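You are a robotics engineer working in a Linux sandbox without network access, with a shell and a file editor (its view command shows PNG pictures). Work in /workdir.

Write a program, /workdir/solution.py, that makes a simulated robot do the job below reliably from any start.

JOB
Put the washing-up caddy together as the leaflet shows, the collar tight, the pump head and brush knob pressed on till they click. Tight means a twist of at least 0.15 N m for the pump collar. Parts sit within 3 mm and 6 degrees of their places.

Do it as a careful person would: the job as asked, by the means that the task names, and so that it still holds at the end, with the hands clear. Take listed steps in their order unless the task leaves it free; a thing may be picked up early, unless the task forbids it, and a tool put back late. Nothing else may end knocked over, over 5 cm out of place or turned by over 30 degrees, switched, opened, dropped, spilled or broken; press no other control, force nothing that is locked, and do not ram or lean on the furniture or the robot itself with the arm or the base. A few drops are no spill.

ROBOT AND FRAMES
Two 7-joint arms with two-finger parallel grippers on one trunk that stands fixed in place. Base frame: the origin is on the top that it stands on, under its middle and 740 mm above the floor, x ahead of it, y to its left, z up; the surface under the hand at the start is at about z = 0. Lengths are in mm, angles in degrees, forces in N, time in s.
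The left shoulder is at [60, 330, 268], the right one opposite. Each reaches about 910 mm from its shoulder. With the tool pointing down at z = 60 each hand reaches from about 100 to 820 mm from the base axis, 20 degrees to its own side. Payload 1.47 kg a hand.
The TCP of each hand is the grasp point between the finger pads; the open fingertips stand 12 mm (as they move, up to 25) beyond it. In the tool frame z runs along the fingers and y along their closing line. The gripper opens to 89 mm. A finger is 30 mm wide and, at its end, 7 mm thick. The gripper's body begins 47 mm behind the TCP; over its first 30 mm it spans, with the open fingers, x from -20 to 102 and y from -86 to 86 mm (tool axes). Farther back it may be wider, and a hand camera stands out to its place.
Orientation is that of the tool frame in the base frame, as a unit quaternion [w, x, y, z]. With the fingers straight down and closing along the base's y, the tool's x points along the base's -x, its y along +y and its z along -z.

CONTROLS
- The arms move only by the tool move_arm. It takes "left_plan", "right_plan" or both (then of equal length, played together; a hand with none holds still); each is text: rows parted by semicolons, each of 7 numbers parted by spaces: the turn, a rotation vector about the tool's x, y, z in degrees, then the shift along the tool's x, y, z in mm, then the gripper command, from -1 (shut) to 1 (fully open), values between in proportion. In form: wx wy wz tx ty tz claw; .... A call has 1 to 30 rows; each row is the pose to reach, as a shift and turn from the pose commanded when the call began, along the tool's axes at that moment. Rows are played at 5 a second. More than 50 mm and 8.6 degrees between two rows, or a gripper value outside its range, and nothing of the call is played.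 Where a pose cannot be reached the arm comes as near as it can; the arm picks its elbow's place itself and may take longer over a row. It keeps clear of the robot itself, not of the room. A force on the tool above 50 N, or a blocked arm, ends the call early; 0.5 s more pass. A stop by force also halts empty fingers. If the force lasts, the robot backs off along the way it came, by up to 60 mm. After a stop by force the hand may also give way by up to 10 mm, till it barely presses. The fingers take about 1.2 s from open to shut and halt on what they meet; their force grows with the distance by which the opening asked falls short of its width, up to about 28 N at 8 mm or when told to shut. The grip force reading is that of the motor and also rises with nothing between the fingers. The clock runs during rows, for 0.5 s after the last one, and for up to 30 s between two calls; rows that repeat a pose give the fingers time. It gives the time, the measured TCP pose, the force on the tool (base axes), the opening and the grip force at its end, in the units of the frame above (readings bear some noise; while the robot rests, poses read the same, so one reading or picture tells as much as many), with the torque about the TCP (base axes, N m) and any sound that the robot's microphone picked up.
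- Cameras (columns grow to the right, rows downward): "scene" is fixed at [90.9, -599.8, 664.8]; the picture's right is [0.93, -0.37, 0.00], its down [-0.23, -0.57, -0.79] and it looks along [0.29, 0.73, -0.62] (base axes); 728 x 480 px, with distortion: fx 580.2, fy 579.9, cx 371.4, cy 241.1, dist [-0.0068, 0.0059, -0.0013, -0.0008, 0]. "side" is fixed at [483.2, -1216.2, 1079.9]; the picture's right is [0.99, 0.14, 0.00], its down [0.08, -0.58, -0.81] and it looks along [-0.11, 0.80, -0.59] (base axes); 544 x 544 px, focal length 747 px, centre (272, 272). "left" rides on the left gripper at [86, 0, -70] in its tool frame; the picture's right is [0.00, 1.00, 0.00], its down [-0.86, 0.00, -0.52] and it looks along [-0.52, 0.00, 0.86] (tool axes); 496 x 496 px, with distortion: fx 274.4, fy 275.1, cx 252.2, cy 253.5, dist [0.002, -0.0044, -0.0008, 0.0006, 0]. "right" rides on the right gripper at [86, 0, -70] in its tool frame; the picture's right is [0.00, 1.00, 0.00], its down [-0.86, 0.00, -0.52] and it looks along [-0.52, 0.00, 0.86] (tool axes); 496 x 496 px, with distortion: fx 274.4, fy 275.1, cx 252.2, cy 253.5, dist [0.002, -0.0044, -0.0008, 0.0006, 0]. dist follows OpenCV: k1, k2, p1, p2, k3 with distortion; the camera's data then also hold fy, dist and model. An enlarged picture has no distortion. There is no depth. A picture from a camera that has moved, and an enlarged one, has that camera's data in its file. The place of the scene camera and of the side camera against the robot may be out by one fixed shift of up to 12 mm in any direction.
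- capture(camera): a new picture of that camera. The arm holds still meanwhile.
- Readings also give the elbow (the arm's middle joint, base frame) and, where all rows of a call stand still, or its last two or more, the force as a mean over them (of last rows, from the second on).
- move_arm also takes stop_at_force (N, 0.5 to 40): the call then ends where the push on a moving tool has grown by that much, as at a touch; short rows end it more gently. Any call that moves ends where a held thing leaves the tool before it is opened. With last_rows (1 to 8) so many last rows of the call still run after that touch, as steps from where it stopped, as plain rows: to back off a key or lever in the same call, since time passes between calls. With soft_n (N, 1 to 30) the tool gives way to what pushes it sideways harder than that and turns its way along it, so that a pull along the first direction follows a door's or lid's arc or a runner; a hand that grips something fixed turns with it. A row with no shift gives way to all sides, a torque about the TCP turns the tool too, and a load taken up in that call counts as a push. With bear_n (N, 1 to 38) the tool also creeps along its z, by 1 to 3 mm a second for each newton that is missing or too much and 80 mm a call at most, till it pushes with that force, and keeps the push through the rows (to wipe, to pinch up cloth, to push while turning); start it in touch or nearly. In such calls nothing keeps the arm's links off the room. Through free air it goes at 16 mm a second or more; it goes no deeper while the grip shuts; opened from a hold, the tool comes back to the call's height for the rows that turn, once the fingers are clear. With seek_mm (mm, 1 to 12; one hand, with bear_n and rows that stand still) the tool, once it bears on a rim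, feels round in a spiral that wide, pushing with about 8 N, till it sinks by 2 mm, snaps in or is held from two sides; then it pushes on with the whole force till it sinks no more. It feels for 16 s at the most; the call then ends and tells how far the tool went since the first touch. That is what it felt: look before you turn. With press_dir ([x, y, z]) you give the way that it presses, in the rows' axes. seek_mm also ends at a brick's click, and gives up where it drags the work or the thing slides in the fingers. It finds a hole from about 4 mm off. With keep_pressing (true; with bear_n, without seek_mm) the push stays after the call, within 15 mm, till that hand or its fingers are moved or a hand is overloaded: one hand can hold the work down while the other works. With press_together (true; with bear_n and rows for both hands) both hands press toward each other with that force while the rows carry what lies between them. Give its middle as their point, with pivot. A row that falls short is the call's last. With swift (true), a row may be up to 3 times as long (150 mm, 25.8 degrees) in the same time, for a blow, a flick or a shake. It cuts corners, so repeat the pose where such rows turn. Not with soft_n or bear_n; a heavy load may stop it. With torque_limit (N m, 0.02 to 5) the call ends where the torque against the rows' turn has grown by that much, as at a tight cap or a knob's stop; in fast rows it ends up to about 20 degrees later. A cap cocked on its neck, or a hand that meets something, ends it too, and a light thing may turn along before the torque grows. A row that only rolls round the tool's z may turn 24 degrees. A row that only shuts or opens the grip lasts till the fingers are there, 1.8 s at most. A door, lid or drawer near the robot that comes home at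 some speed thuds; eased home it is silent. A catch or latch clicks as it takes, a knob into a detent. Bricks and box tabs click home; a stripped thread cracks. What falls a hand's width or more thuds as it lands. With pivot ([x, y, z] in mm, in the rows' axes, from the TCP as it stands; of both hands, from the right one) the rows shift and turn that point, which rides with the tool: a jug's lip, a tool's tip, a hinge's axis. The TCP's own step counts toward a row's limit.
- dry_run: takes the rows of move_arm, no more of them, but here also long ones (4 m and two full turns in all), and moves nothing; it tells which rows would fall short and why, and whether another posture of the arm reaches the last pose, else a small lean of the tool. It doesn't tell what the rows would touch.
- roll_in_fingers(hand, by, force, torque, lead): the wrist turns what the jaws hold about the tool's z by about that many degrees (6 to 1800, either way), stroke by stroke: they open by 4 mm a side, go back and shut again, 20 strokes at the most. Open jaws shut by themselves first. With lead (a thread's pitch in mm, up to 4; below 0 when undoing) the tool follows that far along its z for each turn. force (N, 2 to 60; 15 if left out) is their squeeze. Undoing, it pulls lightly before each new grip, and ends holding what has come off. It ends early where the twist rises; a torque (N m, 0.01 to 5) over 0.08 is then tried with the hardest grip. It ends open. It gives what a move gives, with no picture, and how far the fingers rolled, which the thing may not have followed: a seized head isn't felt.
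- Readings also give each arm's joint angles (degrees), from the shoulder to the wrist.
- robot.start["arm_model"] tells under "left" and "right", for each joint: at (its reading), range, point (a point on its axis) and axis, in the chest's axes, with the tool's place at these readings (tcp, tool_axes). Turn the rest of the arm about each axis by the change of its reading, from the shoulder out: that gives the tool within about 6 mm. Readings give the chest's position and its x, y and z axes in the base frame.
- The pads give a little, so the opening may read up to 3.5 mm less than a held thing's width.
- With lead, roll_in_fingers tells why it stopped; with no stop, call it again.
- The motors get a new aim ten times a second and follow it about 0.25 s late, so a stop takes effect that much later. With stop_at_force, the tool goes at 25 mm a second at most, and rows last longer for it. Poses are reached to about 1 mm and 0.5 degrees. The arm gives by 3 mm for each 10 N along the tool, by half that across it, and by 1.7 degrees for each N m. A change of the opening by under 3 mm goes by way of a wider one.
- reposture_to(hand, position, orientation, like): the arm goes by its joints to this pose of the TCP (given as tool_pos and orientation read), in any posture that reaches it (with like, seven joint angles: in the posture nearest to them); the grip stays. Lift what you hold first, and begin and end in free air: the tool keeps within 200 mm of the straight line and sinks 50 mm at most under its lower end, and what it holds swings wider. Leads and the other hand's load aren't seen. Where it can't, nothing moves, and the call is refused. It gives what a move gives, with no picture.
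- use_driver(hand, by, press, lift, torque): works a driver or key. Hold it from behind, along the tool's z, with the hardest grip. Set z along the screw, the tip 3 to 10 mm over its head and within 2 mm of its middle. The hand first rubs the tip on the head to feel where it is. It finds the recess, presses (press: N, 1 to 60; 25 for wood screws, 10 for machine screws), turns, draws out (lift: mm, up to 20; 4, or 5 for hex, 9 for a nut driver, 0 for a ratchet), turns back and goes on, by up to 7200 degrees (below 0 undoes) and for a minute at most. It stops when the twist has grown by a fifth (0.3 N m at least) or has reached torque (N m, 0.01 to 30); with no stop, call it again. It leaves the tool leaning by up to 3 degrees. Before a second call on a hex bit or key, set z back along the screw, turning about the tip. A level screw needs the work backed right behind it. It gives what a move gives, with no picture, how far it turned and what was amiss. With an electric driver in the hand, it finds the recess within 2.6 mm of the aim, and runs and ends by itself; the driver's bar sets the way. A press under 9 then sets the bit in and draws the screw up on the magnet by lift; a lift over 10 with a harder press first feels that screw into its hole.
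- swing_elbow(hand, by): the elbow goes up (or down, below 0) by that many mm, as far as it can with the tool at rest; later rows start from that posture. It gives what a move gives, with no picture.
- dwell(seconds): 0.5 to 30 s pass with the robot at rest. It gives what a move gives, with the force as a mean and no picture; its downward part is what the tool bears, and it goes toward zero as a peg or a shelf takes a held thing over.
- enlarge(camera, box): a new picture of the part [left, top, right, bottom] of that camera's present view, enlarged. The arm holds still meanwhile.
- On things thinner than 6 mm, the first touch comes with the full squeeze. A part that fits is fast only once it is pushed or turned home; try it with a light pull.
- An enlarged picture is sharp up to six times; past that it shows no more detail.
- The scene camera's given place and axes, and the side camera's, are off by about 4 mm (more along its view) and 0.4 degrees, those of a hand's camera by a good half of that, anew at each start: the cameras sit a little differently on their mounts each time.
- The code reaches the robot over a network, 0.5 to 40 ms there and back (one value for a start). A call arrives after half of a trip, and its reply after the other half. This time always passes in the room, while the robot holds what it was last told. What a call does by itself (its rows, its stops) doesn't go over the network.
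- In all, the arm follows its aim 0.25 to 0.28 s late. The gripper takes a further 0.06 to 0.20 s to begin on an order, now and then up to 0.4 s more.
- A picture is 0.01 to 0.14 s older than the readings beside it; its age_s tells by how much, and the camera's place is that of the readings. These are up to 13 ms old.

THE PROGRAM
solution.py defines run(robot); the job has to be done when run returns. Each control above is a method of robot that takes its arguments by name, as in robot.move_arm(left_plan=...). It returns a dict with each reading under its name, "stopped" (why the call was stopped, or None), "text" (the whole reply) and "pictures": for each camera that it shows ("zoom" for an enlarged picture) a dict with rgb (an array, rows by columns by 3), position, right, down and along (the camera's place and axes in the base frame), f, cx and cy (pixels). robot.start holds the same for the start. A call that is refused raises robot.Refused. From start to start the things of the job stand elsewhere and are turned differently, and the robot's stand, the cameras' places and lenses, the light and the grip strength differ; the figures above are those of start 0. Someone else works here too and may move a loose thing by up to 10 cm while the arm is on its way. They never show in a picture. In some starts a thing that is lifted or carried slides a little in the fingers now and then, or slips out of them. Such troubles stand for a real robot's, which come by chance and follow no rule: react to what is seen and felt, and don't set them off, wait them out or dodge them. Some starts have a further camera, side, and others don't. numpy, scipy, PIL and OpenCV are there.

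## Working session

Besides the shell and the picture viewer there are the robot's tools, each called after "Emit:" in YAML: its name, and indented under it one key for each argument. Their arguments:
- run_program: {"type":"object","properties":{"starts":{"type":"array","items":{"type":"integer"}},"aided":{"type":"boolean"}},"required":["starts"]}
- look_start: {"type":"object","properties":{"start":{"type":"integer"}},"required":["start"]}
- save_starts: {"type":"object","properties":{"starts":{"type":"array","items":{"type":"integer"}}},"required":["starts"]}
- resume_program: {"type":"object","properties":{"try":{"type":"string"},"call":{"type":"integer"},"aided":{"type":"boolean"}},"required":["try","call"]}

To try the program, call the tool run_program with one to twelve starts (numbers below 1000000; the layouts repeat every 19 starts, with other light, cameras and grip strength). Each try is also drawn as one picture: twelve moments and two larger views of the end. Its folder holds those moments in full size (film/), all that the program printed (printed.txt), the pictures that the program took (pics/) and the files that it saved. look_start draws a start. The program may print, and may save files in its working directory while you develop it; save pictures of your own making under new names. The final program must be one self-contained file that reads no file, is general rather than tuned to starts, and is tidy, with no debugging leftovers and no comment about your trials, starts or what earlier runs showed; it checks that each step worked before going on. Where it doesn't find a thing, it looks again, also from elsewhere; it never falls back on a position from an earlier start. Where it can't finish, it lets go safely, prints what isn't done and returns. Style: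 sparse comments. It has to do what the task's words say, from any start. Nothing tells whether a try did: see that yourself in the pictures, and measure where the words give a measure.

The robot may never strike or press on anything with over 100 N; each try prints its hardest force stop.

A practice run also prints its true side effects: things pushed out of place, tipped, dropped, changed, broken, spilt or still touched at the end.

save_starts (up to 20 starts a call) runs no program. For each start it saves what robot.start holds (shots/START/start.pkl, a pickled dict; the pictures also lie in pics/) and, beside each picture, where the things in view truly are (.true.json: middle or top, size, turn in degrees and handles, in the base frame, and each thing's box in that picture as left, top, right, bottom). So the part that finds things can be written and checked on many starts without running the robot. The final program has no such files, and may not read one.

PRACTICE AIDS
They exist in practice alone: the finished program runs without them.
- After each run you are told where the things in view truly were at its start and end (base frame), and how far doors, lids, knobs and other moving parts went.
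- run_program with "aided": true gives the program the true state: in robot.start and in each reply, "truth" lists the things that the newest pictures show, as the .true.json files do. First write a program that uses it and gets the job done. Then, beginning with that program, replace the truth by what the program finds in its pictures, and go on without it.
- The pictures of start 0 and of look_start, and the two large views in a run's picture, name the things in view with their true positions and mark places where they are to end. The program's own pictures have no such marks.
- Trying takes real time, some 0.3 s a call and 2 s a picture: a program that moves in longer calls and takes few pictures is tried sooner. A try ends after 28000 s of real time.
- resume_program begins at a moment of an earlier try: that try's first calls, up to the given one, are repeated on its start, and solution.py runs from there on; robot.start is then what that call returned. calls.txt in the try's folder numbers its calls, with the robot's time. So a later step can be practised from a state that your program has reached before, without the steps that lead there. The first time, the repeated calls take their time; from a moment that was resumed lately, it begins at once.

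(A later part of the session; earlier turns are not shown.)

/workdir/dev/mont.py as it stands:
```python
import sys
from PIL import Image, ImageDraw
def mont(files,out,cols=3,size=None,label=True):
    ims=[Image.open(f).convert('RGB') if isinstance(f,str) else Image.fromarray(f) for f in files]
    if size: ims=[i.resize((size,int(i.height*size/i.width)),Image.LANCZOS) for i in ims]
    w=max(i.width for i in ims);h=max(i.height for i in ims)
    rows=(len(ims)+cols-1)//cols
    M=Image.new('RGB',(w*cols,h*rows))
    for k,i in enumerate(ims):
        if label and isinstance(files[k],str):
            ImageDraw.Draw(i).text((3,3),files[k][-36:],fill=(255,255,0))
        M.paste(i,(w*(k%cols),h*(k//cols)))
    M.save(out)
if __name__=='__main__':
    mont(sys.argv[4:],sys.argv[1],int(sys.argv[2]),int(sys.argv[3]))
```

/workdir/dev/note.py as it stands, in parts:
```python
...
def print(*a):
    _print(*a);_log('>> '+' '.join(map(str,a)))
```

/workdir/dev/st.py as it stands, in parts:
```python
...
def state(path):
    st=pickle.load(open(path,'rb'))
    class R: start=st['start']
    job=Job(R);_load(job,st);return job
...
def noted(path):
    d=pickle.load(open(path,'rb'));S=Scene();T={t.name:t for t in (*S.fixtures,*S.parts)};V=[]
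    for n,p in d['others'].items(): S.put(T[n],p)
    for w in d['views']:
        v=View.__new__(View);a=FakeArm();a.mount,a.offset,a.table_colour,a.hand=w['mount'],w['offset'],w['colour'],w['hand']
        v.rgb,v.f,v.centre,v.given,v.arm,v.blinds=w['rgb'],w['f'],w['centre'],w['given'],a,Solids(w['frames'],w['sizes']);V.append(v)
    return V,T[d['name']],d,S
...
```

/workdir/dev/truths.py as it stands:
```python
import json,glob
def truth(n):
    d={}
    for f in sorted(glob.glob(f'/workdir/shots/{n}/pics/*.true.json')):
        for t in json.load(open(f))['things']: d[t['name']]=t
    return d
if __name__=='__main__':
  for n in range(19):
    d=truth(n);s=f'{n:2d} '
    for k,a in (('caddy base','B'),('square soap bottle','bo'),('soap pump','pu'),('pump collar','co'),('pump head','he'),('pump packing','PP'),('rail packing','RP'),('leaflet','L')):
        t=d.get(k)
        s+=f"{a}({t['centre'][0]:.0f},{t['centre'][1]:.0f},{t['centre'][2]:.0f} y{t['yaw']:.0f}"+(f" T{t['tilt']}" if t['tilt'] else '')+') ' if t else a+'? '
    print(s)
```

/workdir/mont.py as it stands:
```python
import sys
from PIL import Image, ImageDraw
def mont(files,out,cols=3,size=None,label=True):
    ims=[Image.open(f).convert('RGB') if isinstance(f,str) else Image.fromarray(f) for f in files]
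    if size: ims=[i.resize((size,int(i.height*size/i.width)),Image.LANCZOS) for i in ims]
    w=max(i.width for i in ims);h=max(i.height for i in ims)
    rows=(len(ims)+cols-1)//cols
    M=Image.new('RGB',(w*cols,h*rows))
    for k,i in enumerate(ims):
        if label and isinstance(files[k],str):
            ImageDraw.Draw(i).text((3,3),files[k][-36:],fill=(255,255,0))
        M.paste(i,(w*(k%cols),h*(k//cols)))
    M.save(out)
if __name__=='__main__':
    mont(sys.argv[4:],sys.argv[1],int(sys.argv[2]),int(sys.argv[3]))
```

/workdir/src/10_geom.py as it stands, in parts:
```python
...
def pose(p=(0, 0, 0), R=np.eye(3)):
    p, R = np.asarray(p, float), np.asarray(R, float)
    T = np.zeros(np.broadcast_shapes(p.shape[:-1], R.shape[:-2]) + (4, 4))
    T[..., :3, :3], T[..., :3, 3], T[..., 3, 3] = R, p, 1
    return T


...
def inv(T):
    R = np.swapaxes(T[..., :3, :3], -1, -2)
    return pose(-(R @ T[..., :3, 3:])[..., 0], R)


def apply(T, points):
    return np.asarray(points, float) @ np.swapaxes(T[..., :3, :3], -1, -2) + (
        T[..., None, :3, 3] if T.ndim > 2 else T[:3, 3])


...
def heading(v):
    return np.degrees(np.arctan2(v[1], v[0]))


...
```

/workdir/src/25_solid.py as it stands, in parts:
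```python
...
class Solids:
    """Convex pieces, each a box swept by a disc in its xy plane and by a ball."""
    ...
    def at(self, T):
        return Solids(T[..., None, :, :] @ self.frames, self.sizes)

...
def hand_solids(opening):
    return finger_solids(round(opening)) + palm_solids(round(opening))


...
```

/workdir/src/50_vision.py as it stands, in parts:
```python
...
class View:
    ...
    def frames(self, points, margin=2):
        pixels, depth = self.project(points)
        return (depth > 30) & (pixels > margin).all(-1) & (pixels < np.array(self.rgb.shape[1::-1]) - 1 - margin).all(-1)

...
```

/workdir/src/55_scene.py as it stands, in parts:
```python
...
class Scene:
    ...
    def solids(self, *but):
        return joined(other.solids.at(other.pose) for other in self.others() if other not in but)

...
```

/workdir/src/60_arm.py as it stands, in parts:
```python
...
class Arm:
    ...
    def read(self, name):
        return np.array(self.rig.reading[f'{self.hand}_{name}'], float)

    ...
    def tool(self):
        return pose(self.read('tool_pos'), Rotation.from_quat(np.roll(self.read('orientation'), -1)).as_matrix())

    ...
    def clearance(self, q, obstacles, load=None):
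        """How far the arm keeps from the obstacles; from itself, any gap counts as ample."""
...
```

```bash
cd /workdir; cat dev/st.py dev/t12.py dev/t13.py; cat runs/024_start3/trace.txt | cut -c1-260 | head -150
```

```text
dev/note.py also writes trace.txt and s<calls>.pkl states; ./build.sh runs/X/sK.pkl + resume_program(call=K) resumes; dev/st.py: state(), noted(); 'python dev/st.py 018 15 16' draws notes to v/n.png
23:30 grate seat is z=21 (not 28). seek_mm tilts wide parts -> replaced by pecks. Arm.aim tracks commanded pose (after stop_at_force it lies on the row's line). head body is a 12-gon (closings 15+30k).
# offline access to saved states: job=state('runs/.../s123.pkl'); views,d=noted('runs/.../n12.pkl')
exec(open('/workdir/dev/env.py').read())
for f in sorted(glob.glob('/workdir/src/[6-9]*.py')): exec(compile(open(f).read(),f,'exec'))
exec(open('/workdir/dev/note.py').read().split('_init,_call,')[0])
def note(*a,**k): pass
def state(path):
    st=pickle.load(open(path,'rb'))
    class R: start=st['start']
    job=Job(R);_load(job,st);return job
def setq(job,a,q):
    T=a.chain.forward(q);job.reading=dict(job.reading);job.reading[a.hand+'_joint angles']=q;job.reading[a.hand+'_tool_pos']=T[:3,3];job.reading[a.hand+'_orientation']=np.roll(Rotation.from_matrix(T[:3,:3]).as_quat(),1)
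def noted(path):
    d=pickle.load(open(path,'rb'));S=Scene();T={t.name:t for t in (*S.fixtures,*S.parts)};V=[]
    for n,p in d['others'].items(): S.put(T[n],p)
    for w in d['views']:
        v=View.__new__(View);a=FakeArm();a.mount,a.offset,a.table_colour,a.hand=w['mount'],w['offset'],w['colour'],w['hand']
        v.rgb,v.f,v.centre,v.given,v.arm,v.blinds=w['rgb'],w['f'],w['centre'],w['given'],a,Solids(w['frames'],w['sizes']);V.append(v)
    return V,T[d['name']],d,S
def show(r): return f'{r.arm.hand[0]} w{r.grasp.width} o{r.opening:.0f} g{r.grasp.cost:.0f} c{r.cost:.0f} z{r.before[:3,2]} q{r.posture.round()}' if r else None
if __name__=='__main__' and len(sys.argv)>2 and sys.argv[0].endswith('st.py'):
    run_=glob.glob(f'/workdir/runs/{sys.argv[1]}*')[0];ims=[]
    for k in sys.argv[2:]:
        V,th,d,S=noted(f'{run_}/n{k}.pkl')
        ims+=[draw(v,th,d['T'],others=S.others(th)) if d['T'] is not None else v.rgb for v in V]
    mont(ims,'/workdir/v/n.png',min(4,len(ims)),400 if len(ims)>2 else None)
# offline planner test on true layouts
exec(open('/workdir/dev/env.py').read())
for f in sorted(glob.glob('/workdir/src/[6-8]*.py')): exec(compile(open(f).read(),f,'exec'))
def note(*a,**k): pass
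def true_pose(th,t):
    c=np.array(t['centre'],float);R=rot(Z,t['yaw'])
    if t['tilt']==180: R=R@rot(X,180)
    return pose(c-R@th.mesh.middle,R)
def offline(n):
    class R: start=pickle.load(open(f'/workdir/shots/{n%19}/start.pkl','rb'))
    job=Job(R);S=job.scene;t=truth(n%19)
    for a in job.arms: setq(job,a,a.home)
    for th in (*S.fixtures,*S.parts):
        if NAMES[th.name] in t: S.put(th,true_pose(th,t[NAMES[th.name]]))
    if os.path.exists(f'/workdir/runs/016_start{n}'):
        V=survey(n);S.find_cloths(V)
        for th in S.parts:
            tr=t.get(NAMES[th.name])
            if tr and tr['tilt'] not in(0,1,180):
                th.sure=False;f=S.scan(th,V,square(np.array(tr['centre']),15),any_way=tr['tilt']!=90)[0];S.put(th,f[1]);print('  ',th.name,'tilt',angle(f[1][:3,2],Z),f[0])
    return job
def setq(job,a,q):
    T=a.chain.forward(q);job.reading=dict(job.reading);job.reading[a.hand+'_joint angles']=q;job.reading[a.hand+'_tool_pos']=T[:3,3];job.reading[a.hand+'_orientation']=np.roll(Rotation.from_matrix(T[:3,:3]).as_quat(),1)
def show(r): return f"{r.arm.hand[0]} w{r.grasp.width} o{r.opening:.0f} g{r.grasp.cost:.0f} c{r.cost:.0f} z{r.before[:3,2]} q{r.posture.round().astype(int)}" if r else None
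if __name__=='__main__':
  for n in map(int,sys.argv[1:]):
    job=offline(n);S=job.scene;print('start',n)
    for part in S.parts[:int(os.environ.get('N',8))]:
        if not part.sure: continue
        t0=time.time();P=job.planner(part);r=P.direct();s='direct'
        if not r: r=P.indirect();s='INDIRECT'
        s=f'  {part.name:10s} {len(grasps(part))} {s} {show(r)} tcp{r.grasp.tool[:3,3] if r else None}'
        if r:
            a=r.arm;job.reading[a.hand+'_width']=r.grasp.width;a.part=part;a.grasp=inv(r.grasp.tool);a.held_width=r.grasp.width;a.firm=r.grasp.firm;part.sure=False
            pl=a.firm and P.placing(a,a.held)
            if pl: s+=f' | {show(pl)}'
            else:
                q,m=P.meeting(a,a.held);s+=f'\n       meet {show(m)} '+(f'{m.before[:3,3]} tcp{m.grasp.tool[:3,3]}' if m else '')
            a.part=None;job.reading[a.hand+'_width']=89
        part.pose=S.seat(part);part.sure=True;S.fit(part)
        print(s,f'{time.time()-t0:.1f}s')
exec(open('/workdir/dev/st.py').read())
job=state('/workdir/runs/022_start3/s280.pkl');S=job.scene
a=job.arms[1];O=job.obstacles(a)
print(a.joints.round(),a.tool[:3,3],a.other.joints.round(),a.other.tool[:3,3],a.clearance(a.joints,O),a.body().clearance(a.other.body()),a.body().clearance(S.solids()))
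for up,back in ((25,0),(50,0),(85,0),(130,0),(200,0),(0,50),(60,110)):
    q=a.chain.follow(a.joints,shifted(a.tool,up*Z-back*a.tool[:3,2]));print(up,back,q.round(),a.chain.margin(q),a.clearance(q,O),a.body(q).clearance(a.other.body()))
print(a.route(a.home,O))
a=a.other;print(a.route(a.home,job.obstacles(a)))
c219 move_arm  | r [176.3, 16.4, 229.7] w16.5 F[0.6, 0.0, 0.5]
c220 reposture_to hand=left like=[ -2.  -8.  11. 106.   6.  98.  60.] | l [416.6, 245.3, 340.9] w89.0 F[-0.3, -0.4, 0.2]
c221 reposture_to hand=left like=[-33. -31.  -0. 121.  -0.  91.  87.] | l [320.1, 499.1, 380.1] w89.0 F[0.5, -0.1, 0.7]
c222 reposture_to hand=right like=[  70.  -26.  -28.  144.  -13.   65. -113.] | r [306.9, -127.4, 193.3] w16.5 F[-1.0, 0.2, -0.2]
c223 reposture_to hand=right like=[  63.  -33.  -53.  152.  -22.   67. -148.] | r [318.8, -275.5, 130.0] w16.5 F[-0.4, -0.4, -1.3]
c224 enlarge camera=right box=[151 138 354 341]
c225 move_arm  | r [308.3, -275.6, 93.3] w16.5 F[0.4, 0.2, 0.4]
c226 move_arm stop_at_force=6 | r [300.5, -274.1, 61.7] w16.5 F[0.0, 0.8, -0.5]
c227 move_arm  | r [300.6, -274.0, 62.4] w2.7 F[0.7, -0.6, -0.5]
c228 move_arm  | r [301.6, -274.8, 103.7] w2.7 F[-0.4, 0.2, -0.7]
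c229 reposture_to hand=right like=[ 61. -29. -29. 154.  -9.  51. -88.] | r [315.8, -142.0, 156.1] w2.7 F[-0.1, -0.7, -0.5]
c230 reposture_to hand=right like=[ 62. -25.  -6. 151.   5.  41. -28.] | r [255.6, -6.8, 197.6] w2.7 F[-0.7, 0.3, -0.6]
c231 move_arm stop_at_force=6 | r [255.7, -6.3, 101.1] w2.7 F[-0.2, -0.7, -0.2] STOP stopped in row 19 (right hand): the force on the tool change
c232 reposture_to hand=left like=[ -3.   1.   4. 104.  10.  95.  60.] | l [457.6, 278.4, 297.9] w89.0 F[-0.4, 0.0, -0.4]
c233 reposture_to hand=left like=[27. 33.  8. 86. 20. 99. 32.] | l [381.0, -4.2, 171.5] w89.0 F[-0.5, -0.5, 1.2]
c234 enlarge camera=right box=[126 156 384 414]
c235 enlarge camera=left box=[172 116 330 274]
c236 move_arm  | r [254.7, -6.2, 201.9] w2.7 F[-0.3, 0.6, -0.5]
c237 reposture_to hand=left like=[ -3.   1.   4. 104.  10.  95.  59.] | l [457.3, 277.3, 297.2] w89.0 F[0.2, -0.5, -0.7]
c238 reposture_to hand=left like=[-33. -31.  -0. 121.  -0.  91.  87.] | l [319.8, 499.3, 380.0] w89.0 F[0.6, 0.0, 0.5]
c239 reposture_to hand=right like=[ 50. -41. -11. 154.   4.  53. -30.] | r [293.5, -99.5, 239.2] w2.7 F[0.1, 0.6, -0.2]
c240 reposture_to hand=right like=[ 63. -33.  -3. 173.  -3.  40. -28.] | r [180.0, -119.9, 84.7] w2.7 F[-0.2, -0.2, 0.1]
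c241 move_arm stop_at_force=4 | r [181.2, -120.3, 51.3] w2.7 F[0.5, 0.9, 0.6] STOP stopped in row 8 (right hand): the force on the tool changed
c242 move_arm  | r [181.2, -120.2, 51.2] w22.9 F[0.2, 0.8, 0.1]
c243 move_arm  | r [180.2, -119.6, 121.9] w22.9 F[-0.4, -0.1, -0.1]
c244 reposture_to hand=right like=[ 63. -45.  -1. 150.  -1.  75. -18.] | r [184.0, -107.0, 251.6] w22.9 F[0.8, -0.1, 0.3]
c245 enlarge camera=right box=[ 74  22 430 379]
c246 reposture_to hand=right like=[ 34. -49.   0. 155.  12.  79.  22.] | r [215.7, -169.2, 232.5] w22.9 F[-0.2, -0.4, 0.3]
c247 reposture_to hand=right like=[  7. -52.   1. 159.  24.  84.  62.] | r [233.1, -214.3, 224.5] w22.9 F[-0.6, -0.6, 1.0]
c248 enlarge camera=right box=[ 73  20 431 377]
c249 reposture_to hand=right like=[ 29. -46.   8. 161.  20.  69.  67.] | r [213.0, -148.2, 184.2] w22.9 F[0.1, 0.6, -0.3]
c250 enlarge camera=right box=[167 115 336 284]
c251 reposture_to hand=right like=[ 51. -43.   7. 157.   6.  71.   4.] | r [178.3, -125.4, 193.2] w22.9 F[0.8, -0.1, -0.1]
c252 reposture_to hand=right like=[ 75. -39.   4. 153.  -9.  72. -59.] | r [148.6, -93.7, 210.5] w22.9 F[0.9, -0.5, 0.4]
c253 reposture_to hand=right like=[ 75. -38.   4. 157. -10.  68. -58.] | r [148.3, -93.9, 184.2] w22.9 F[-0.1, -0.9, 0.8]
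c254 enlarge camera=right box=[169 116 338 284]
c255 move_arm  | r [148.3, -93.8, 184.5] w16.8 F[0.0, 0.3, 0.2]
c256 reposture_to hand=right like=[ 56. -29.  17. 156.  -2.  62.  47.] | r [166.8, -94.6, 147.1] w16.8 F[0.3, -0.1, -0.5]
c257 reposture_to hand=right like=[ 39. -21.  29. 156.   5.  56. 152.] | r [180.8, -98.5, 105.2] w16.8 F[0.2, -0.1, -0.2]
c258 enlarge camera=right box=[150 138 353 341]
c259 move_arm  | r [180.4, -108.4, 68.7] w16.8 F[-1.1, 0.4, 0.0]
c260 move_arm stop_at_force=6 | r [180.8, -116.2, 37.4] w16.8 F[-0.3, 0.4, 0.3]
c261 move_arm  | r [180.9, -116.0, 37.4] w3.0 F[0.9, 0.7, -0.1]
c262 move_arm  | r [179.9, -116.5, 77.2] w3.0 F[0.6, -0.1, -0.3]
c263 reposture_to hand=right like=[ 37. -26.  17. 152.  12.  53.  82.] | r [242.3, -63.2, 166.0] w3.0 F[0.8, -0.3, -0.2]
c264 reposture_to hand=right like=[ 39. -32.   2. 143.  18.  56.  14.] | r [309.1, -50.2, 278.6] w3.0 F[-0.3, -0.4, -1.1]
c265 reposture_to hand=right like=[ 52. -25.   4. 151.  12.  41. -33.] | r [255.6, -6.2, 197.2] w3.0 F[-0.8, -0.5, -0.7]
c266 move_arm stop_at_force=6 | r [256.8, -5.9, 94.8] w3.0 F[0.6, 0.0, 0.7] STOP stopped in row 19 (right hand): the force on the tool change
c267 reposture_to hand=left like=[  5.   7.  -0.  93.   8. 101.  55.] | l [475.1, 263.4, 316.1] w89.0 F[-0.1, -0.1, 0.0]
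c268 reposture_to hand=left like=[ 42.  44.  -0.  66.  16. 112.  22.] | l [372.5, -47.0, 171.7] w89.0 F[0.5, 0.3, -0.6]
c269 enlarge camera=right box=[118 155 387 424]
c270 enlarge camera=left box=[171 117 328 274]
c271 move_arm stop_at_force=4 | r [256.1, -6.5, 86.2] w3.0 F[1.0, -0.8, 0.9] STOP stopped in row 5 (right hand): the force on the tool changed
c272 move_arm stop_at_force=4 | r [254.6, -7.8, 72.5] w3.0 F[-0.2, 0.6, 1.7] STOP stopped in row 9 (right hand): the force on the tool changed
c273 move_arm  | r [254.9, -6.8, 73.2] w3.0 F[0.3, 1.0, -0.2]
c274 move_arm stop_at_force=4 | r [256.6, -7.1, 58.5] w3.0 F[0.7, 0.9, 0.9] STOP stopped in row 9 (right hand): the force on the tool changed
c275 move_arm  | r [256.6, -7.1, 58.5] w12.8 F[0.6, 0.7, 0.3]
c276 move_arm  | r [253.0, -25.5, 125.4] w12.8 F[0.9, -0.9, 0.4]
c277 enlarge camera=right box=[144 130 359 345]
c278 enlarge camera=left box=[173 104 328 259]
c279 move_arm  | r [253.2, -25.2, 125.8] w60.8 F[0.8, -0.1, 0.1]
c280 reposture_to hand=right like=[ 51. -30.   3. 158.  13.  38. -37.] | r [250.4, -38.1, 174.2] w60.8 F[-0.5, 0.2, 0.8]
c281 reposture_to hand=right like=[ 50. -33.   4. 147.  11.  53. -33.] | r [253.0, -25.1, 256.0] w60.8 F[-0.6, -0.4, -0.3]
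c282 reposture_to hand=right like=[ 32. -45. -14. 149. -19.  69. -13.] | r [354.9, -282.0, 265.7] w60.8 F[0.6, -0.2, -0.7]
c283 reposture_to hand=right like=[ 24. -19.  -8. 153.  -4.  46. -13.] | r [376.5, -237.1, 133.4] w60.8 F[0.8, 0.9, -0.5]
c284 enlarge camera=right box=[180 167 323 310]
c285 move_arm  | r [377.4, -237.3, 96.6] w60.8 F[0.7, 0.6, -0.4]
c286 move_arm stop_at_force=6 | r [377.0, -235.6, 62.8] w60.8 F[-1.5, 0.7, 0.5]
c287 move_arm  | r [377.0, -235.7, 63.0] w46.8 F[-0.2, 0.4, -0.5]
c288 move_arm  | r [377.6, -236.2, 103.2] w46.8 F[0.0, -0.2, -0.7]
c289 reposture_to hand=left like=[  4.   6.   1.  93.   8. 101.  55.] | l [473.9, 261.3, 316.2] w89.0 F[-0.2, 0.6, 0.0]
c290 reposture_to hand=left like=[-33. -31.  -0. 121.  -0.  91.  87.] | l [320.8, 500.0, 379.9] w89.0 F[-0.3, -0.5, -0.1]
c291 reposture_to hand=right like=[ 49.  -6. -16. 147.  -1.  40.  -1.] | r [373.2, -124.8, 102.0] w46.8 F[-0.4, -0.1, -1.0]
c292 reposture_to hand=right like=[ 73.   2. -25. 138.   2.  40.  12.] | r [335.5, -14.7, 98.1] w46.8 F[-0.5, -0.1, -0.1]
c293 move_arm stop_at_force=6 | r [334.9, -14.8, 88.4] w46.8 F[-0.4, -0.4, 0.3]
c294 move_arm  | r [334.0, -14.7, 98.5] w46.8 F[0.7, 0.2, -0.1]
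c295 reposture_to hand=right like=[ 73.   2. -25. 138.   2.  40.  12.] | r [335.1, -15.5, 98.1] w46.8 F[0.0, 0.0, -0.1]
c296 move_arm stop_at_force=6 | r [335.4, -14.5, 88.4] w46.8 F[-0.5, 0.1, -1.0]
c297 move_arm  | r [335.9, -13.3, 98.7] w46.8 F[-0.3, 0.4, -1.0]
c298 reposture_to hand=right like=[ 73.   2. -25. 138.   2.  40.  12.] | r [335.5, -14.3, 98.4] w46.8 F[-0.1, 0.2, -0.5]
c299 reposture_to hand=right like=[ 73.   2. -25. 138.   2.  40.  12.] | r [335.1, -15.2, 98.4] w46.8 F[0.9, -0.9, 0.4]
c300 move_arm stop_at_force=6 | r [335.3, -15.0, 88.6] w46.8 F[0.6, 0.4, 0.5]
c301 move_arm  | r [336.1, -15.9, 98.6] w46.8 F[0.7, 0.5, 0.3]
c302 reposture_to hand=right like=[ 73.   2. -25. 138.   2.  40.  12.] | r [335.5, -15.0, 98.0] w46.8 F[0.3, 0.0, 0.0]
c303 reposture_to hand=right like=[ 73.   2. -25. 138.   2.  40.  12.] | r [335.5, -15.1, 98.0] w46.8 F[0.5, -0.4, -0.5]
c304 reposture_to hand=right like=[ 73.   2. -25. 138.   2.  40.  12.] | r [335.5, -15.1, 98.0] w46.8 F[0.8, -0.8, -0.1]
c305 reposture_to hand=right like=[ 73.   2. -25. 138.   2.  40.  12.] | r [335.5, -15.1, 98.0] w46.8 F[-1.2, -0.3, -0.5]
c306 reposture_to hand=right like=[ 73.   2. -25. 138.   2.  40.  12.] | r [335.5, -15.1, 98.0] w46.8 F[-0.8, -0.2, 0.0]
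c307 reposture_to hand=right like=[ 73.   2. -25. 138.   2.  40.  12.] | r [335.5, -15.1, 98.0] w46.8 F[-0.1, -0.5, -0.3]
c308 reposture_to hand=right like=[ 73.   2. -25. 138.   2.  40.  12.] | r [335.5, -15.1, 98.0] w46.8 F[-0.6, 0.5, -0.5]
c309 reposture_to hand=right like=[ 73.   2. -25. 138.   2.  40.  12.] | r [335.5, -15.1, 98.0] w46.8 F[-0.7, -0.6, 0.5]
c310 reposture_to hand=right like=[ 73.   2. -25. 138.   2.  40.  12.] | r [335.5, -15.1, 98.0] w46.8 F[-0.1, -0.6, -0.3]
c311 reposture_to hand=right like=[ 73.   2. -25. 138.   2.  40.  12.] | r [335.5, -15.1, 98.0] w46.8 F[-0.1, -0.2, 0.4]
c312 reposture_to hand=right like=[ 73.   2. -25. 138.   2.  40.  12.] | r [335.5, -15.1, 98.0] w46.8 F[1.2, 0.4, 0.0]
c313 reposture_to hand=right like=[ 73.   2. -25. 138.   2.  40.  12.] | r [335.5, -15.1, 98.0] w46.8 F[0.3, 0.3, 0.5]
c314 reposture_to hand=right like=[ 73.   2. -25. 138.   2.  40.  12.] | r [335.5, -15.1, 98.0] w46.8 F[-0.4, -0.1, -0.9]
c315 reposture_to hand=right like=[ 73.   2. -25. 138.   2.  40.  12.] | r [335.5, -15.1, 98.0] w46.8 F[-0.9, 0.1, 0.0]
c316 reposture_to hand=right like=[ 73.   2. -25. 138.   2.  40.  12.] | r [335.5, -15.1, 98.0] w46.8 F[-1.1, 0.3, -1.4]
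c317 reposture_to hand=right like=[ 73.   2. -25. 138.   2.  40.  12.] | r [335.5, -15.1, 98.0] w46.8 F[-0.3, -0.5, -0.5]
c318 reposture_to hand=right like=[ 73.   2. -25. 138.   2.  40.  12.] | r [335.5, -15.1, 98.0] w46.8 F[0.5, -0.3, 0.1]
c319 reposture_to hand=right like=[ 73.   2. -25. 138.   2.  40.  12.] | r [335.5, -15.1, 98.0] w46.8 F[0.1, 0.4, 0.0]
c320 reposture_to hand=right like=[ 73.   2. -25. 138.   2.  40.  12.] | r [335.5, -15.1, 98.0] w46.8 F[-0.7, 0.1, -1.5]
c321 reposture_to hand=right like=[ 73.   2. -25. 138.   2.  40.  12.] | r [335.5, -15.1, 98.0] w46.8 F[0.1, -0.2, 0.0]
c322 reposture_to hand=right like=[ 73.   2. -25. 138.   2.  40.  12.] | r [335.5, -15.1, 98.0] w46.8 F[0.7, 1.1, -0.6]
c323 reposture_to hand=right like=[ 73.   2. -25. 138.   2.  40.  12.] | r [335.5, -15.1, 98.0] w46.8 F[0.5, -0.4, -0.4]
c324 reposture_to hand=right like=[ 73.   2. -25. 138.   2.  40.  12.] | r [335.5, -15.1, 98.0] w46.8 F[-0.8, 0.2, 0.5]
c325 reposture_to hand=right like=[ 73.   2. -25. 138.   2.  40.  12.] | r [335.5, -15.1, 98.0] w46.8 F[-0.4, 0.2, 0.5]
c326 reposture_to hand=right like=[ 73.   2. -25. 138.   2.  40.  12.] | r [335.5, -15.1, 98.0] w46.8 F[0.0, -0.5, 0.1]
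c327 reposture_to hand=right like=[ 73.   2. -25. 138.   2.  40.  12.] | r [335.5, -15.1, 98.0] w46.8 F[0.0, -0.6, -0.2]
c328 reposture_to hand=right like=[ 73.   2. -25. 138.   2.  40.  12.] | r [335.5, -15.1, 98.0] w46.8 F[0.1, 0.8, -0.7]
c329 reposture_to hand=right like=[ 73.   2. -25. 138.   2.  40.  12.] | r [335.5, -15.1, 98.0] w46.8 F[-0.4, -0.1, -0.3]
c330 reposture_to hand=right like=[ 73.   2. -25. 138.   2.  40.  12.] | r [335.5, -15.1, 98.0] w46.8 F[0.2, -0.3, 0.2]
c331 reposture_to hand=right like=[ 73.   2. -25. 138.   2.  40.  12.] | r [335.5, -15.1, 98.0] w46.8 F[-0.4, 0.1, 0.1]
c332 reposture_to hand=right like=[ 73.   2. -25. 138.   2.  40.  12.] | r [335.5, -15.1, 98.0] w46.8 F[0.0, 0.4, 0.1]
c333 reposture_to hand=right like=[ 73.   2. -25. 138.   2.  40.  12.] | r [335.5, -15.1, 98.0] w46.8 F[0.6, 0.5, -0.3]
c334 reposture_to hand=right like=[ 73.   2. -25. 138.   2.  40.  12.] | r [335.5, -15.1, 98.0] w46.8 F[0.0, -0.8, -0.4]
c335 reposture_to hand=right like=[ 73.   2. -25. 138.   2.  40.  12.] | r [335.5, -15.1, 98.0] w46.8 F[0.2, 0.7, -0.2]
c336 reposture_to hand=right like=[ 73.   2. -25. 138.   2.  40.  12.] | r [335.5, -15.1, 98.0] w46.8 F[0.4, -0.2, -0.2]
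c337 reposture_to hand=right like=[ 73.   2. -25. 138.   2.  40.  12.] | r [335.5, -15.1, 98.0] w46.8 F[0.1, 0.2, -0.5]
c338 reposture_to hand=right like=[ 73.   2. -25. 138.   2.  40.  12.] | r [335.5, -15.1, 98.0] w46.8 F[-1.0, 0.8, -0.4]
c339 reposture_to hand=right like=[ 73.   2. -25. 138.   2.  40.  12.] | r [335.5, -15.1, 98.0] w46.8 F[-1.0, -0.2, 0.0]
c340 reposture_to hand=right like=[ 73.   2. -25. 138.   2.  40.  12.] | r [335.5, -15.1, 98.0] w46.8 F[0.6, 0.8, 0.0]
c341 reposture_to hand=right like=[ 73.   2. -25. 138.   2.  40.  12.] | r [335.5, -15.1, 98.0] w46.8 F[-0.5, -0.7, 0.9]
c342 reposture_to hand=right like=[ 73.   2. -25. 138.   2.  40.  12.] | r [335.5, -15.1, 98.0] w46.8 F[0.2, -0.1, 0.6]
c343 reposture_to hand=right like=[ 73.   2. -25. 138.   2.  40.  12.] | r [335.5, -15.1, 98.0] w46.8 F[-0.1, 0.4, -0.3]
c344 reposture_to hand=right like=[ 73.   2. -25. 138.   2.  40.  12.] | r [335.5, -15.1, 98.0] w46.8 F[0.9, -0.2, 0.1]
c345 reposture_to hand=right like=[ 73.   2. -25. 138.   2.  40.  12.] | r [335.5, -15.1, 98.0] w46.8 F[-0.3, 0.3, 0.4]
c346 reposture_to hand=right like=[ 73.   2. -25. 138.   2.  40.  12.] | r [335.5, -15.1, 98.0] w46.8 F[-0.4, 0.1, -0.8]
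c347 reposture_to hand=right like=[ 73.   2. -25. 138.   2.  40.  12.] | r [335.5, -15.1, 98.0] w46.8 F[-0.2, 0.3, -0.5]
c348 reposture_to hand=right like=[ 73.   2. -25. 138.   2.  40.  12.] | r [335.5, -15.1, 98.0] w46.8 F[0.3, 0.0, 0.5]
c349 reposture_to hand=right like=[ 73.   2. -25. 138.   2.  40.  12.] | r [335.5, -15.1, 98.0] w46.8 F[-0.1, 0.0, 0.1]
c350 reposture_to hand=right like=[ 73.   2. -25. 138.   2.  40.  12.] | r [335.5, -15.1, 98.0] w46.8 F[0.2, 0.5, 0.1]
c351 reposture_to hand=right like=[ 73.   2. -25. 138.   2.  40.  12.] | r [335.5, -15.1, 98.0] w46.8 F[0.3, 0.3, 0.1]
c352 reposture_to hand=right like=[ 73.   2. -25. 138.   2.  40.  12.] | r [335.5, -15.1, 98.0] w46.8 F[0.8, -0.3, -0.6]
c353 reposture_to hand=right like=[ 73.   2. -25. 138.   2.  40.  12.] | r [335.5, -15.1, 98.0] w46.8 F[0.5, 0.8, -0.5]
c354 reposture_to hand=right like=[ 73.   2. -25. 138.   2.  40.  12.] | r [335.5, -15.1, 98.0] w46.8 F[1.1, 0.5, -0.5]
c355 reposture_to hand=right like=[ 73.   2. -25. 138.   2.  40.  12.] | r [335.5, -15.1, 98.0] w46.8 F[-0.2, 0.5, -0.3]
c356 reposture_to hand=right like=[ 73.   2. -25. 138.   2.  40.  12.] | r [335.5, -15.1, 98.0] w46.8 F[-0.5, 0.3, -0.7]
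c357 reposture_to hand=right like=[ 73.   2. -25. 138.   2.  40.  12.] | r [335.5, -15.1, 98.0] w46.8 F[-1.4, 0.2, -0.1]
c358 reposture_to hand=right like=[ 73.   2. -25. 138.   2.  40.  12.] | r [335.5, -15.1, 98.0] w46.8 F[0.5, -0.6, 0.6]
c359 reposture_to hand=right like=[ 73.   2. -25. 138.   2.  40.  12.] | r [335.5, -15.1, 98.0] w46.8 F[0.3, 0.3, -0.5]
c360 reposture_to hand=right like=[ 73.   2. -25. 138.   2.  40.  12.] | r [335.5, -15.1, 98.0] w46.8 F[-0.5, -0.5, -0.6]
c361 reposture_to hand=right like=[ 73.   2. -25. 138.   2.  40.  12.] | r [335.5, -15.1, 98.0] w46.8 F[-0.2, -0.3, 0.5]
c362 reposture_to hand=right like=[ 73.   2. -25. 138.   2.  40.  12.] | r [335.5, -15.1, 98.0] w46.8 F[0.9, 0.1, -1.0]
c363 reposture_to hand=right like=[ 73.   2. -25. 138.   2.  40.  12.] | r [335.5, -15.1, 98.0] w46.8 F[-1.0, -0.1, -0.7]
c364 reposture_to hand=right like=[ 73.   2. -25. 138.   2.  40.  12.] | r [335.5, -15.1, 98.0] w46.8 F[-0.3, -0.5, -0.6]
c365 reposture_to hand=right like=[ 73.   2. -25. 138.   2.  40.  12.] | r [335.5, -15.1, 98.0] w46.8 F[0.6, -0.1, -0.9]
c366 reposture_to hand=right like=[ 73.   2. -25. 138.   2.  40.  12.] | r [335.5, -15.1, 98.0] w46.8 F[-0.6, -0.7, -1.1]
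c367 reposture_to hand=right like=[ 73.   2. -25. 138.   2.  40.  12.] | r [335.5, -15.1, 98.0] w46.8 F[0.3, 0.4, -0.5]
c368 reposture_to hand=right like=[ 73.   2. -25. 138.   2.  40.  12.] | r [335.5, -15.1, 98.0] w46.8 F[0.7, -0.3, -0.5]
```

```bash
cd /workdir; cat runs/024_start3/notes.txt | cut -c1-220 | head -60; ls runs/024_start3 runs/024_start3/film; cat runs/024_start3/calls.txt | sed -n 225,280p | cut -c1-200
```

```text
#0 c218 77s pick grate 17.55 [ 318.9 -275.4  130.5] z[-26   1 -97] x179 right w2.6 tilt15 c18
#1 c224 97s take grate 0.71 [ 296.1 -274.7   24. ] z[  0   0 100] x89
#2 c235 129s parent base 0.61 d[-0.4  0.4  0. ] r[-0. -0. -0.]
#3 c235 129s in hand grate 0.63 d[-0.1  0.3 -6.1] r[ 1.5 -0.2  0. ]
#4 c248 153s search grate 0.70 [ 181.  -121.3   -0. ] z[  0   0 100] x180
#5 c254 168s confirm grate 0.66 [ 180.9 -120.6   -1.1] z[  0   0 100] x-0
#6 c254 168s pick grate 17.55 [180.9 -98.5 105.5] z[  0 -25 -97] x-90 right w2.6 tilt15 c19
#7 c258 177s take grate 0.76 [ 181.1 -120.9   -1.1] z[  0   0 100] x-0
#8 c270 224s parent base 0.64 d[ 0.3 -0.2 -0. ] r[-0.  0. -0.]
#9 c270 224s in hand grate 0.68 d[-0.2  0.1  0.7] r[-0.5  0.1  0. ]
   c272 move_arm stopped in row 9 (right hand): the force on the tool changed by as much as was asked; the commanded  ['heard: pop']
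#10 c272 235s lowered grate 13.42 d[-1.5 -1.  13.4] r[-0.  -0.1  0.2] heard: pop
#11 c274 242s lowered grate -0.58 d[ 0.5 -0.3 -0.6] r[-0.1 -0.2  0. ] 
#12 c278 250s verify grate 0.74 d[ 0.2  0.3 -0.9] r[ 1.3 -0.1  0.2]
#13 c278 250s pick brush head 0.00 [ 376.8 -236.8  133.5] z[   0    0 -100] x32 right w47 tilt0 c5
#14 c284 263s take brush head 0.50 [ 377.1 -236.1   24. ] z[  0   0 100] x2
>> Trying again: the left hand finds no place to watch from
>> Trying again: the left hand finds no place to watch from
>> Trying again: the left hand finds no place to watch from
>> Trying again: the right arm finds no way to its work
>> Trying again: the right arm finds no way to its work
>> Trying again: the right arm finds no way to its work
>> Trying again: the right arm finds no way to its work
>> Trying again: the right arm finds no way to its work
>> Trying again: the right arm finds no way to its work
>> Trying again: the right arm finds no way to its work
>> Trying again: the right arm finds no way to its work
>> Trying again: the right arm finds no way to its work
>> Trying again: the right arm finds no way to its work
>> Trying again: the right arm finds no way to its work
>> Trying again: the right arm finds no way to its work
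>> Trying again: the right arm finds no way to its work
>> Trying again: the right arm finds no way to its work
>> Trying again: the right arm finds no way to its work
>> Trying again: the right arm finds no way to its work
>> Trying again: the right arm finds no way to its work
>> Trying again: the right arm finds no way to its work
>> Trying again: the right arm finds no way to its work
>> Trying again: the right arm finds no way to its work
>> Not done: brush head, knob, rail
runs/024_start3:
calls.txt
film
film.png
n1.pkl
n12.pkl
n14.pkl
n2.pkl
n3.pkl
n5.pkl
n7.pkl
n8.pkl
n9.pkl
notes.txt
pics
printed.txt
s218.pkl
s228.pkl
s236.pkl
s243.pkl
s254.pkl
s262.pkl
s278.pkl
s288.pkl
s293.pkl
s294.pkl
s296.pkl
s297.pkl
s300.pkl
s301.pkl
s307.pkl
s313.pkl
s319.pkl
s325.pkl
s331.pkl
s337.pkl
s343.pkl
s349.pkl
s355.pkl
s361.pkl
s367.pkl
s373.pkl
s379.pkl
s385.pkl
s391.pkl
s397.pkl
s403.pkl
s409.pkl
s415.pkl
s421.pkl
solution.py
trace.txt

runs/024_start3/film:
00_364s.png
01_385s.png
02_407s.png
03_452s.png
04_476s.png
05_503s.png
06_530s.png
07_572s.png
08_603s.png
09_669s.png
10_704s.png
11_733s.png
225 421.1 s move_arm
226 423.3 s move_arm
227 424.4 s move_arm
228 426.3 s move_arm
229 428.3 s reposture_to
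230 430.2 s reposture_to
231 435.0 s move_arm
232 438.1 s reposture_to
233 439.6 s reposture_to
234 439.6 s enlarge
235 439.6 s enlarge
236 443.2 s move_arm
237 445.3 s reposture_to
238 446.9 s reposture_to
239 448.2 s reposture_to
240 449.3 s reposture_to
241 451.6 s move_arm
242 452.7 s move_arm
243 454.6 s move_arm
244 456.2 s reposture_to
245 456.2 s enlarge
246 458.0 s reposture_to
247 459.5 s reposture_to
248 459.6 s enlarge
249 462.5 s reposture_to
250 462.5 s enlarge
251 464.9 s reposture_to
252 466.8 s reposture_to
253 467.7 s reposture_to
254 467.7 s enlarge
255 476.0 s move_arm
256 478.8 s reposture_to
257 481.6 s reposture_to
258 481.6 s enlarge
259 483.1 s move_arm
260 485.2 s move_arm
261 486.5 s move_arm
262 488.5 s move_arm
263 490.7 s reposture_to
264 492.8 s reposture_to
265 494.5 s reposture_to
266 499.7 s move_arm
267 502.9 s reposture_to
268 504.3 s reposture_to
269 504.3 s enlarge
270 504.4 s enlarge
271 506.4 s move_arm
272 508.7 s move_arm
273 509.4 s move_arm
274 511.8 s move_arm
275 513.0 s move_arm
276 515.3 s move_arm
277 515.3 s enlarge
278 515.3 s enlarge
279 517.2 s move_arm
280 520.7 s reposture_to
```

```bash
cd /workdir; cat dev/env.py; cat dev/shape.py | head -80
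```

```text
import sys,json,glob,pickle,time,os
sys.path.insert(0,'/workdir')
for f in sorted(glob.glob('/workdir/src/[1-5]*.py')): exec(compile(open(f).read(),f,'exec'))
from mont import mont
exec(open('/workdir/dev/truths.py').read().split("if __name__")[0])
np.set_printoptions(precision=2,suppress=True,linewidth=170)
NAMES={'base':'caddy base','leaflet':'leaflet','pump packing':'pump packing','rail packing':'rail packing','bottle':'square soap bottle','pump':'soap pump','collar':'pump collar','pump head':'pump head','grate':'sponge grate','brush head':'brush head','knob':'brush knob','rail':'cloth rail'}
class FakeArm:
    def __init__(s): s.mount=np.eye(4);s.offset=np.eye(4);s.table_colour=None
def survey(n):
    LOG,start=pickle.load(open(f'/workdir/runs/016_start{n}/log.pkl','rb'))
    arms={h:FakeArm() for h in HANDS}
    V=[View(l['pic'],arms[l['hand']],joined((drum(64,0,14)+drum(50,0,300)).at(pose([60,y,0])) for y in(330,-330))) for l in LOG]
    for h,a in arms.items(): a.table_colour=np.median(np.concatenate([v.colours()[::8,::8].reshape(-1,3) for v in V if v.arm is a]),0)
    return V
def draw(v,thing,T,im=None,col=(255,0,255),others=(),sc=1):
    if im is None: im=cv2.resize(v.rgb,None,fx=sc,fy=sc,interpolation=cv2.INTER_CUBIC)
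    P,D=v.contour(thing,T,int(500),others)
    for x,y in (v.project(apply(T,P))[0]+0.5)*sc-0.5: cv2.circle(im,(int(x*16),int(y*16)),7,col,-1,cv2.LINE_AA,4)
    return im
exec(open('/workdir/dev/meas.py').read());exec(open('/workdir/dev/fit0.py').read())
from scipy.spatial import cKDTree
def ring(r,z): a=np.arange(24)*np.pi/12; k=2/(1+np.cos(np.pi/24)); return np.c_[k*r*np.cos(a),k*r*np.sin(a),z+0*a]
def rail(g):
    w,h,c,r=g; a=np.radians(np.arange(0,91,18))
    arc=np.c_[0*a,w-c+c*np.cos(a),h-c+c*np.sin(a)]
    half=np.vstack([[0,w,0],arc]);return Mesh(tube(np.vstack([half,half[::-1]*[1,-1,1]]),r))
def grate(g):
    L,W,rw,rh,fx,ft,fw,H,c=g
    fins=[apply(turn(Y,90),block([-H,-fw,x-ft],[-1,fw,x+ft],corner=c).reshape(-1,3)).reshape(-1,3,3) for x in(-fx,0,fx)]
    return Mesh(*fins,block([-L,W-rw,0],[L,W,rh]),block([-L,-W,0],[L,rw-W,rh]))
M={
'square soap bottle':([26,84,2.5,11.5,96,9,8,95],lambda g:Mesh(block([-g[0],-g[0],0],[g[0],g[0],g[1]],g[2],g[2]),lathe([(g[3],g[1]),(g[3],g[4]),(g[5],g[4]),(g[6],g[7]),(g[6],g[1]+.5)])),96),
'soap pump':([2.5,56,7.3,63,87.5,11,89.5,6,103,4.8,104.5,3.6,110.5,2.3,112],lambda g:Mesh(lathe([(g[0],0),(g[0],g[1]),(g[2],g[3]),(g[2],g[4]),(g[5],g[4]),(g[5],g[6]),(g[7],g[6]),(g[7],g[8]),(g[9],g[10]),(g[11],g[10]),(g[11],g[12]),(g[13],g[14])])),112),
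'pump collar':([16,17,6.7,13,15],lambda g:Mesh(lathe([(g[2],g[4]),(g[3]-1,g[4]),(g[3]-1,1),(g[3],0),(g[0],0),(g[0],g[1]),(g[2],g[1]),(g[2],g[4])])[:-44]),17),
'pump head':([4.8,8.3,8,10.8,11,20.5,8.5,23,30,3.5,14,20],lambda g:Mesh(lathe([(3.7,7),(3.7,1),(g[0],0),(g[1],0),(g[1],g[2]),(g[3],g[4]),(g[3],g[5]),(g[6],g[7])]),block([9,-g[9],g[10]],[g[8],g[9],g[11]])),23),
'brush head':([25,22,16,23.2,28,21.5,30,6,38.5,4.5,40],lambda g:Mesh(lathe([(g[0],0),(g[1],g[2]),(g[3],g[2]),(g[3],g[4]),(g[5],g[6]),(g[7],g[6]),(g[7],g[8]),(g[9],g[10])])),40),
'brush knob':([13,8,11,12,18,19,28,13,34.5,6,37],lambda g:Mesh(lathe([(g[0],0),(g[0],g[1]),(g[2],g[3]),(g[4],g[5]),(g[4],g[6]),(g[7],g[8]),(g[9],g[10])]),crease=60),37),
'sponge grate':([41,30,6,5,35,1.5,25,32,4],grate,32),
'cloth rail':([65,123,12,3],rail,126)}
def initial(n,t,H):
    c=np.array(t['centre'],float);R=rot(Z,t['yaw'])
    if t['tilt']==180: R=R@rot(X,180)
    if t['tilt']==90: R=rot(Z,t['yaw']+YAW90)@rot(Y,90)
    return pose(c,R)@pose([-9.5*(n=='pump head'),0,-H/2])
YAW90=-90
ims=[]
for n in sys.argv[1:]:
    g0,mk,H=M[n];g0=np.array(g0,float);V=[];T0=[]
    for k,run in enumerate(('008_start12','008_start2')):
        log,truth,B=pickle.load(open(f'/workdir/v/{run}.pkl','rb'))
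        T0.append(initial(n,truth[n],H))
        for i,l in enumerate(log):
            if l['tag']==n and not(k==1 and (i in(16,18) or i>34 or n=='soap pump')) and not(k==0 and i==21): v=View(l['pic'],l['C']);v.k=k;V.append(v)
    def Ts(x): return [T@pose([0,0,H/2])@pose(x[6*k:6*k+3],from_rotvec(x[6*k+3:6*k+6]))@pose([0,0,-H/2]) for k,T in enumerate(T0)]
    x=np.zeros(12+len(g0)+2*len(V))
    def cont(x,N):
        m=mk(g0+x[12:12+len(g0)]);T=Ts(x);o=[]
        for j,v in enumerate(V):
            P,D,rim=m.contour(apply(inv(T[v.k]),v.eye),N);s=x[12+len(g0)+2*j:][:2]
            o.append((apply(T[v.k],P)+v.T[:3,:2]@s,D@T[v.k][:3,:3].T,rim))
        return o
    for reach in (3,2,1.5,1,1,.7,.5):
        obs=[]
        for v,(P,D,rim) in zip(V,cont(x,500)):
            A,r,w,u,nn=probe(v,P,D,reach);z=v.project(P)[1];obs.append((u+nn*(r*v.f/z)[:,None],nn,w*np.where(rim,1,.6),z/v.f,u))
        def res(x):
            o=[]
            for v,(P,D,rim),(e,nn,w,s,u0) in zip(V,cont(x,1500),obs):
                u=v.project(P)[0];t=unit(v.project(P+.01*D)[0]-u);d,j=cKDTree(u).query(u0);n2=t[j][:,::-1]*[1,-1];n2*=np.sign(np.sum(n2*nn,1))[:,None]
                o.append(np.sum((u[j]-e)*n2,1)*s*w)
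            return np.concatenate(o+[x[:12]*np.tile([.1,.1,.1,.3,.3,.2],2),x[12:12+len(g0)]*(3 if reach>1.5 else .25),x[12+len(g0):]*1])
        r=res(x);J=np.stack([(res(x+.05*e)-r)/.05 for e in np.eye(len(x))],1);nr=sum(len(o[0]) for o in obs)
        good=np.ones(len(r));good[:nr]=np.abs(J[:nr]).max(1)<2.5;w=good.copy()
        for it in range(6):
            d=-np.linalg.solve(J.T@(J*w[:,None]),J.T@(w*r));w[:nr]=good[:nr]/(1+((r+J@d)[:nr]/(reach/6))**2)
        x+=d
    print(n,'pose',x[:12],'\n   ',g0+x[12:12+len(g0)],'shift rms',x[12+len(g0):].std().round(2))
    for j in (0,1,2,len(V)-1):
        v=V[j];ims.append(draw(v,mk(g0+x[12:12+len(g0)]),shifted(Ts(x)[v.k],v.T[:3,:2]@x[12+len(g0)+2*j:][:2]),col=(0,255,0)))
mont(ims,'/workdir/v/%s.png'%sys.argv[1][-4:],4)
```

```bash
cd /workdir; cat > dev/t16.py <<'E'
exec(open('/workdir/dev/st.py').read())
job=state('/workdir/runs/024_start3/s236.pkl');S=job.scene
a=job.arms[1];head=S.parts[3]
print('base',S.base.pose[:3,3],heading(S.base.pose[:3,0]),'head',head.pose[:3,3],heading(head.pose[:3,0]))
T=a.tool.copy();print(T.round(2))
for z in (120,110,101,95,86,72.5,58.5):
    T[:3,3]=[255.7,-6.3,z]
    H=hand_solids(2.7).at(T)
    cl=[Solids(H.frames[i:i+1],H.sizes[i:i+1]).clearance(head.solids.at(head.pose)) for i in range(len(H.sizes))]
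    print(z,np.round(cl,1),'spout tip in tool',apply(inv(T)@head.pose,[[29.7,0,19.8],[0,0,23]]).round(1).tolist())
E
python dev/t16.py; python mont.py v/a.png 3 600 runs/024_start3/film/05_503s.png runs/024_start3/pics/*234* runs/024_start3/pics/*235*.png 2>&1 | tail -1; ls runs/024_start3/pics | head -30
```

```text
base [257.9   7.3  -0. ] -9.266950761362356 head [177.1  12.3 124.4] -9.266950761362356
[[  0.1   1.    0.  254.7]
 [  0.9  -0.2   0.3  -6.2]
 [  0.3   0.   -1.  201.9]
 [  0.    0.    0.    1. ]]
120 [40.  40.  40.  36.3 40.  40.  40.  29.3 16.5 17.6 23.1 40.  40.  40.  40.  40. ] spout tip in tool [[11.9, -50.8, -22.1], [12.8, -80.5, -25.2]]
110 [40.  40.  40.  37.  40.  40.  40.  29.3 16.3  8.1 13.6 40.  40.  40.  40.  40. ] spout tip in tool [[14.5, -50.8, -31.7], [15.4, -80.5, -34.9]]
101 [40.  40.  40.  39.7 40.  40.  40.  29.5 16.3  3.6  7.  40.  40.  40.  40.  40. ] spout tip in tool [[16.9, -50.8, -40.4], [17.8, -80.5, -43.6]]
95 [40.  40.  40.  40.  40.  40.  40.  30.9 16.3  4.2  5.7 39.5 40.  40.  40.  40. ] spout tip in tool [[18.4, -50.7, -46.2], [19.3, -80.4, -49.4]]
86 [40.  40.  40.  40.  40.  40.  40.  34.8 16.4  6.5  5.7 32.5 40.  40.  40.  40. ] spout tip in tool [[20.8, -50.7, -54.9], [21.7, -80.4, -58.0]]
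72.5 [40.  40.  40.  40.  40.  40.  40.  40.  17.3 10.   5.7 21.3 40.  40.  40.  40. ] spout tip in tool [[24.3, -50.7, -67.9], [25.2, -80.4, -71.1]]
58.5 [40.  40.  40.  40.  40.  40.  40.  40.  19.  13.7  6.1  7.7 40.  40.  40.  40. ] spout tip in tool [[27.9, -50.6, -81.5], [28.8, -80.3, -84.6]]
FileNotFoundError: [Errno 2] No such file or directory: 'runs/024_start3/pics/*234*'
253_zoom.json
253_zoom.png
259_zoom.json
259_zoom.png
270_zoom.json
270_zoom.png
271_zoom.json
271_zoom.png
282_zoom.json
282_zoom.png
285_zoom.json
285_zoom.png
287_zoom.json
287_zoom.png
291_zoom.json
291_zoom.png
296_zoom.json
296_zoom.png
308_zoom.json
308_zoom.png
309_zoom.json
309_zoom.png
316_zoom.json
316_zoom.png
317_zoom.json
317_zoom.png
323_zoom.json
323_zoom.png
```

```bash
cd /workdir; ls runs/024_start3/pics/*.png | wc -l; cat > dev/t17.py <<'E'
exec(open('/workdir/dev/st.py').read())
ims=[]
for k in (3,9):
    V,th,d,S=noted(f'/workdir/runs/024_start3/n{k}.pkl')
    ims+=[v.rgb for v in V]
mont(ims,'/workdir/v/n.png',2,600)
E
python dev/t17.py
```

```text
14
```

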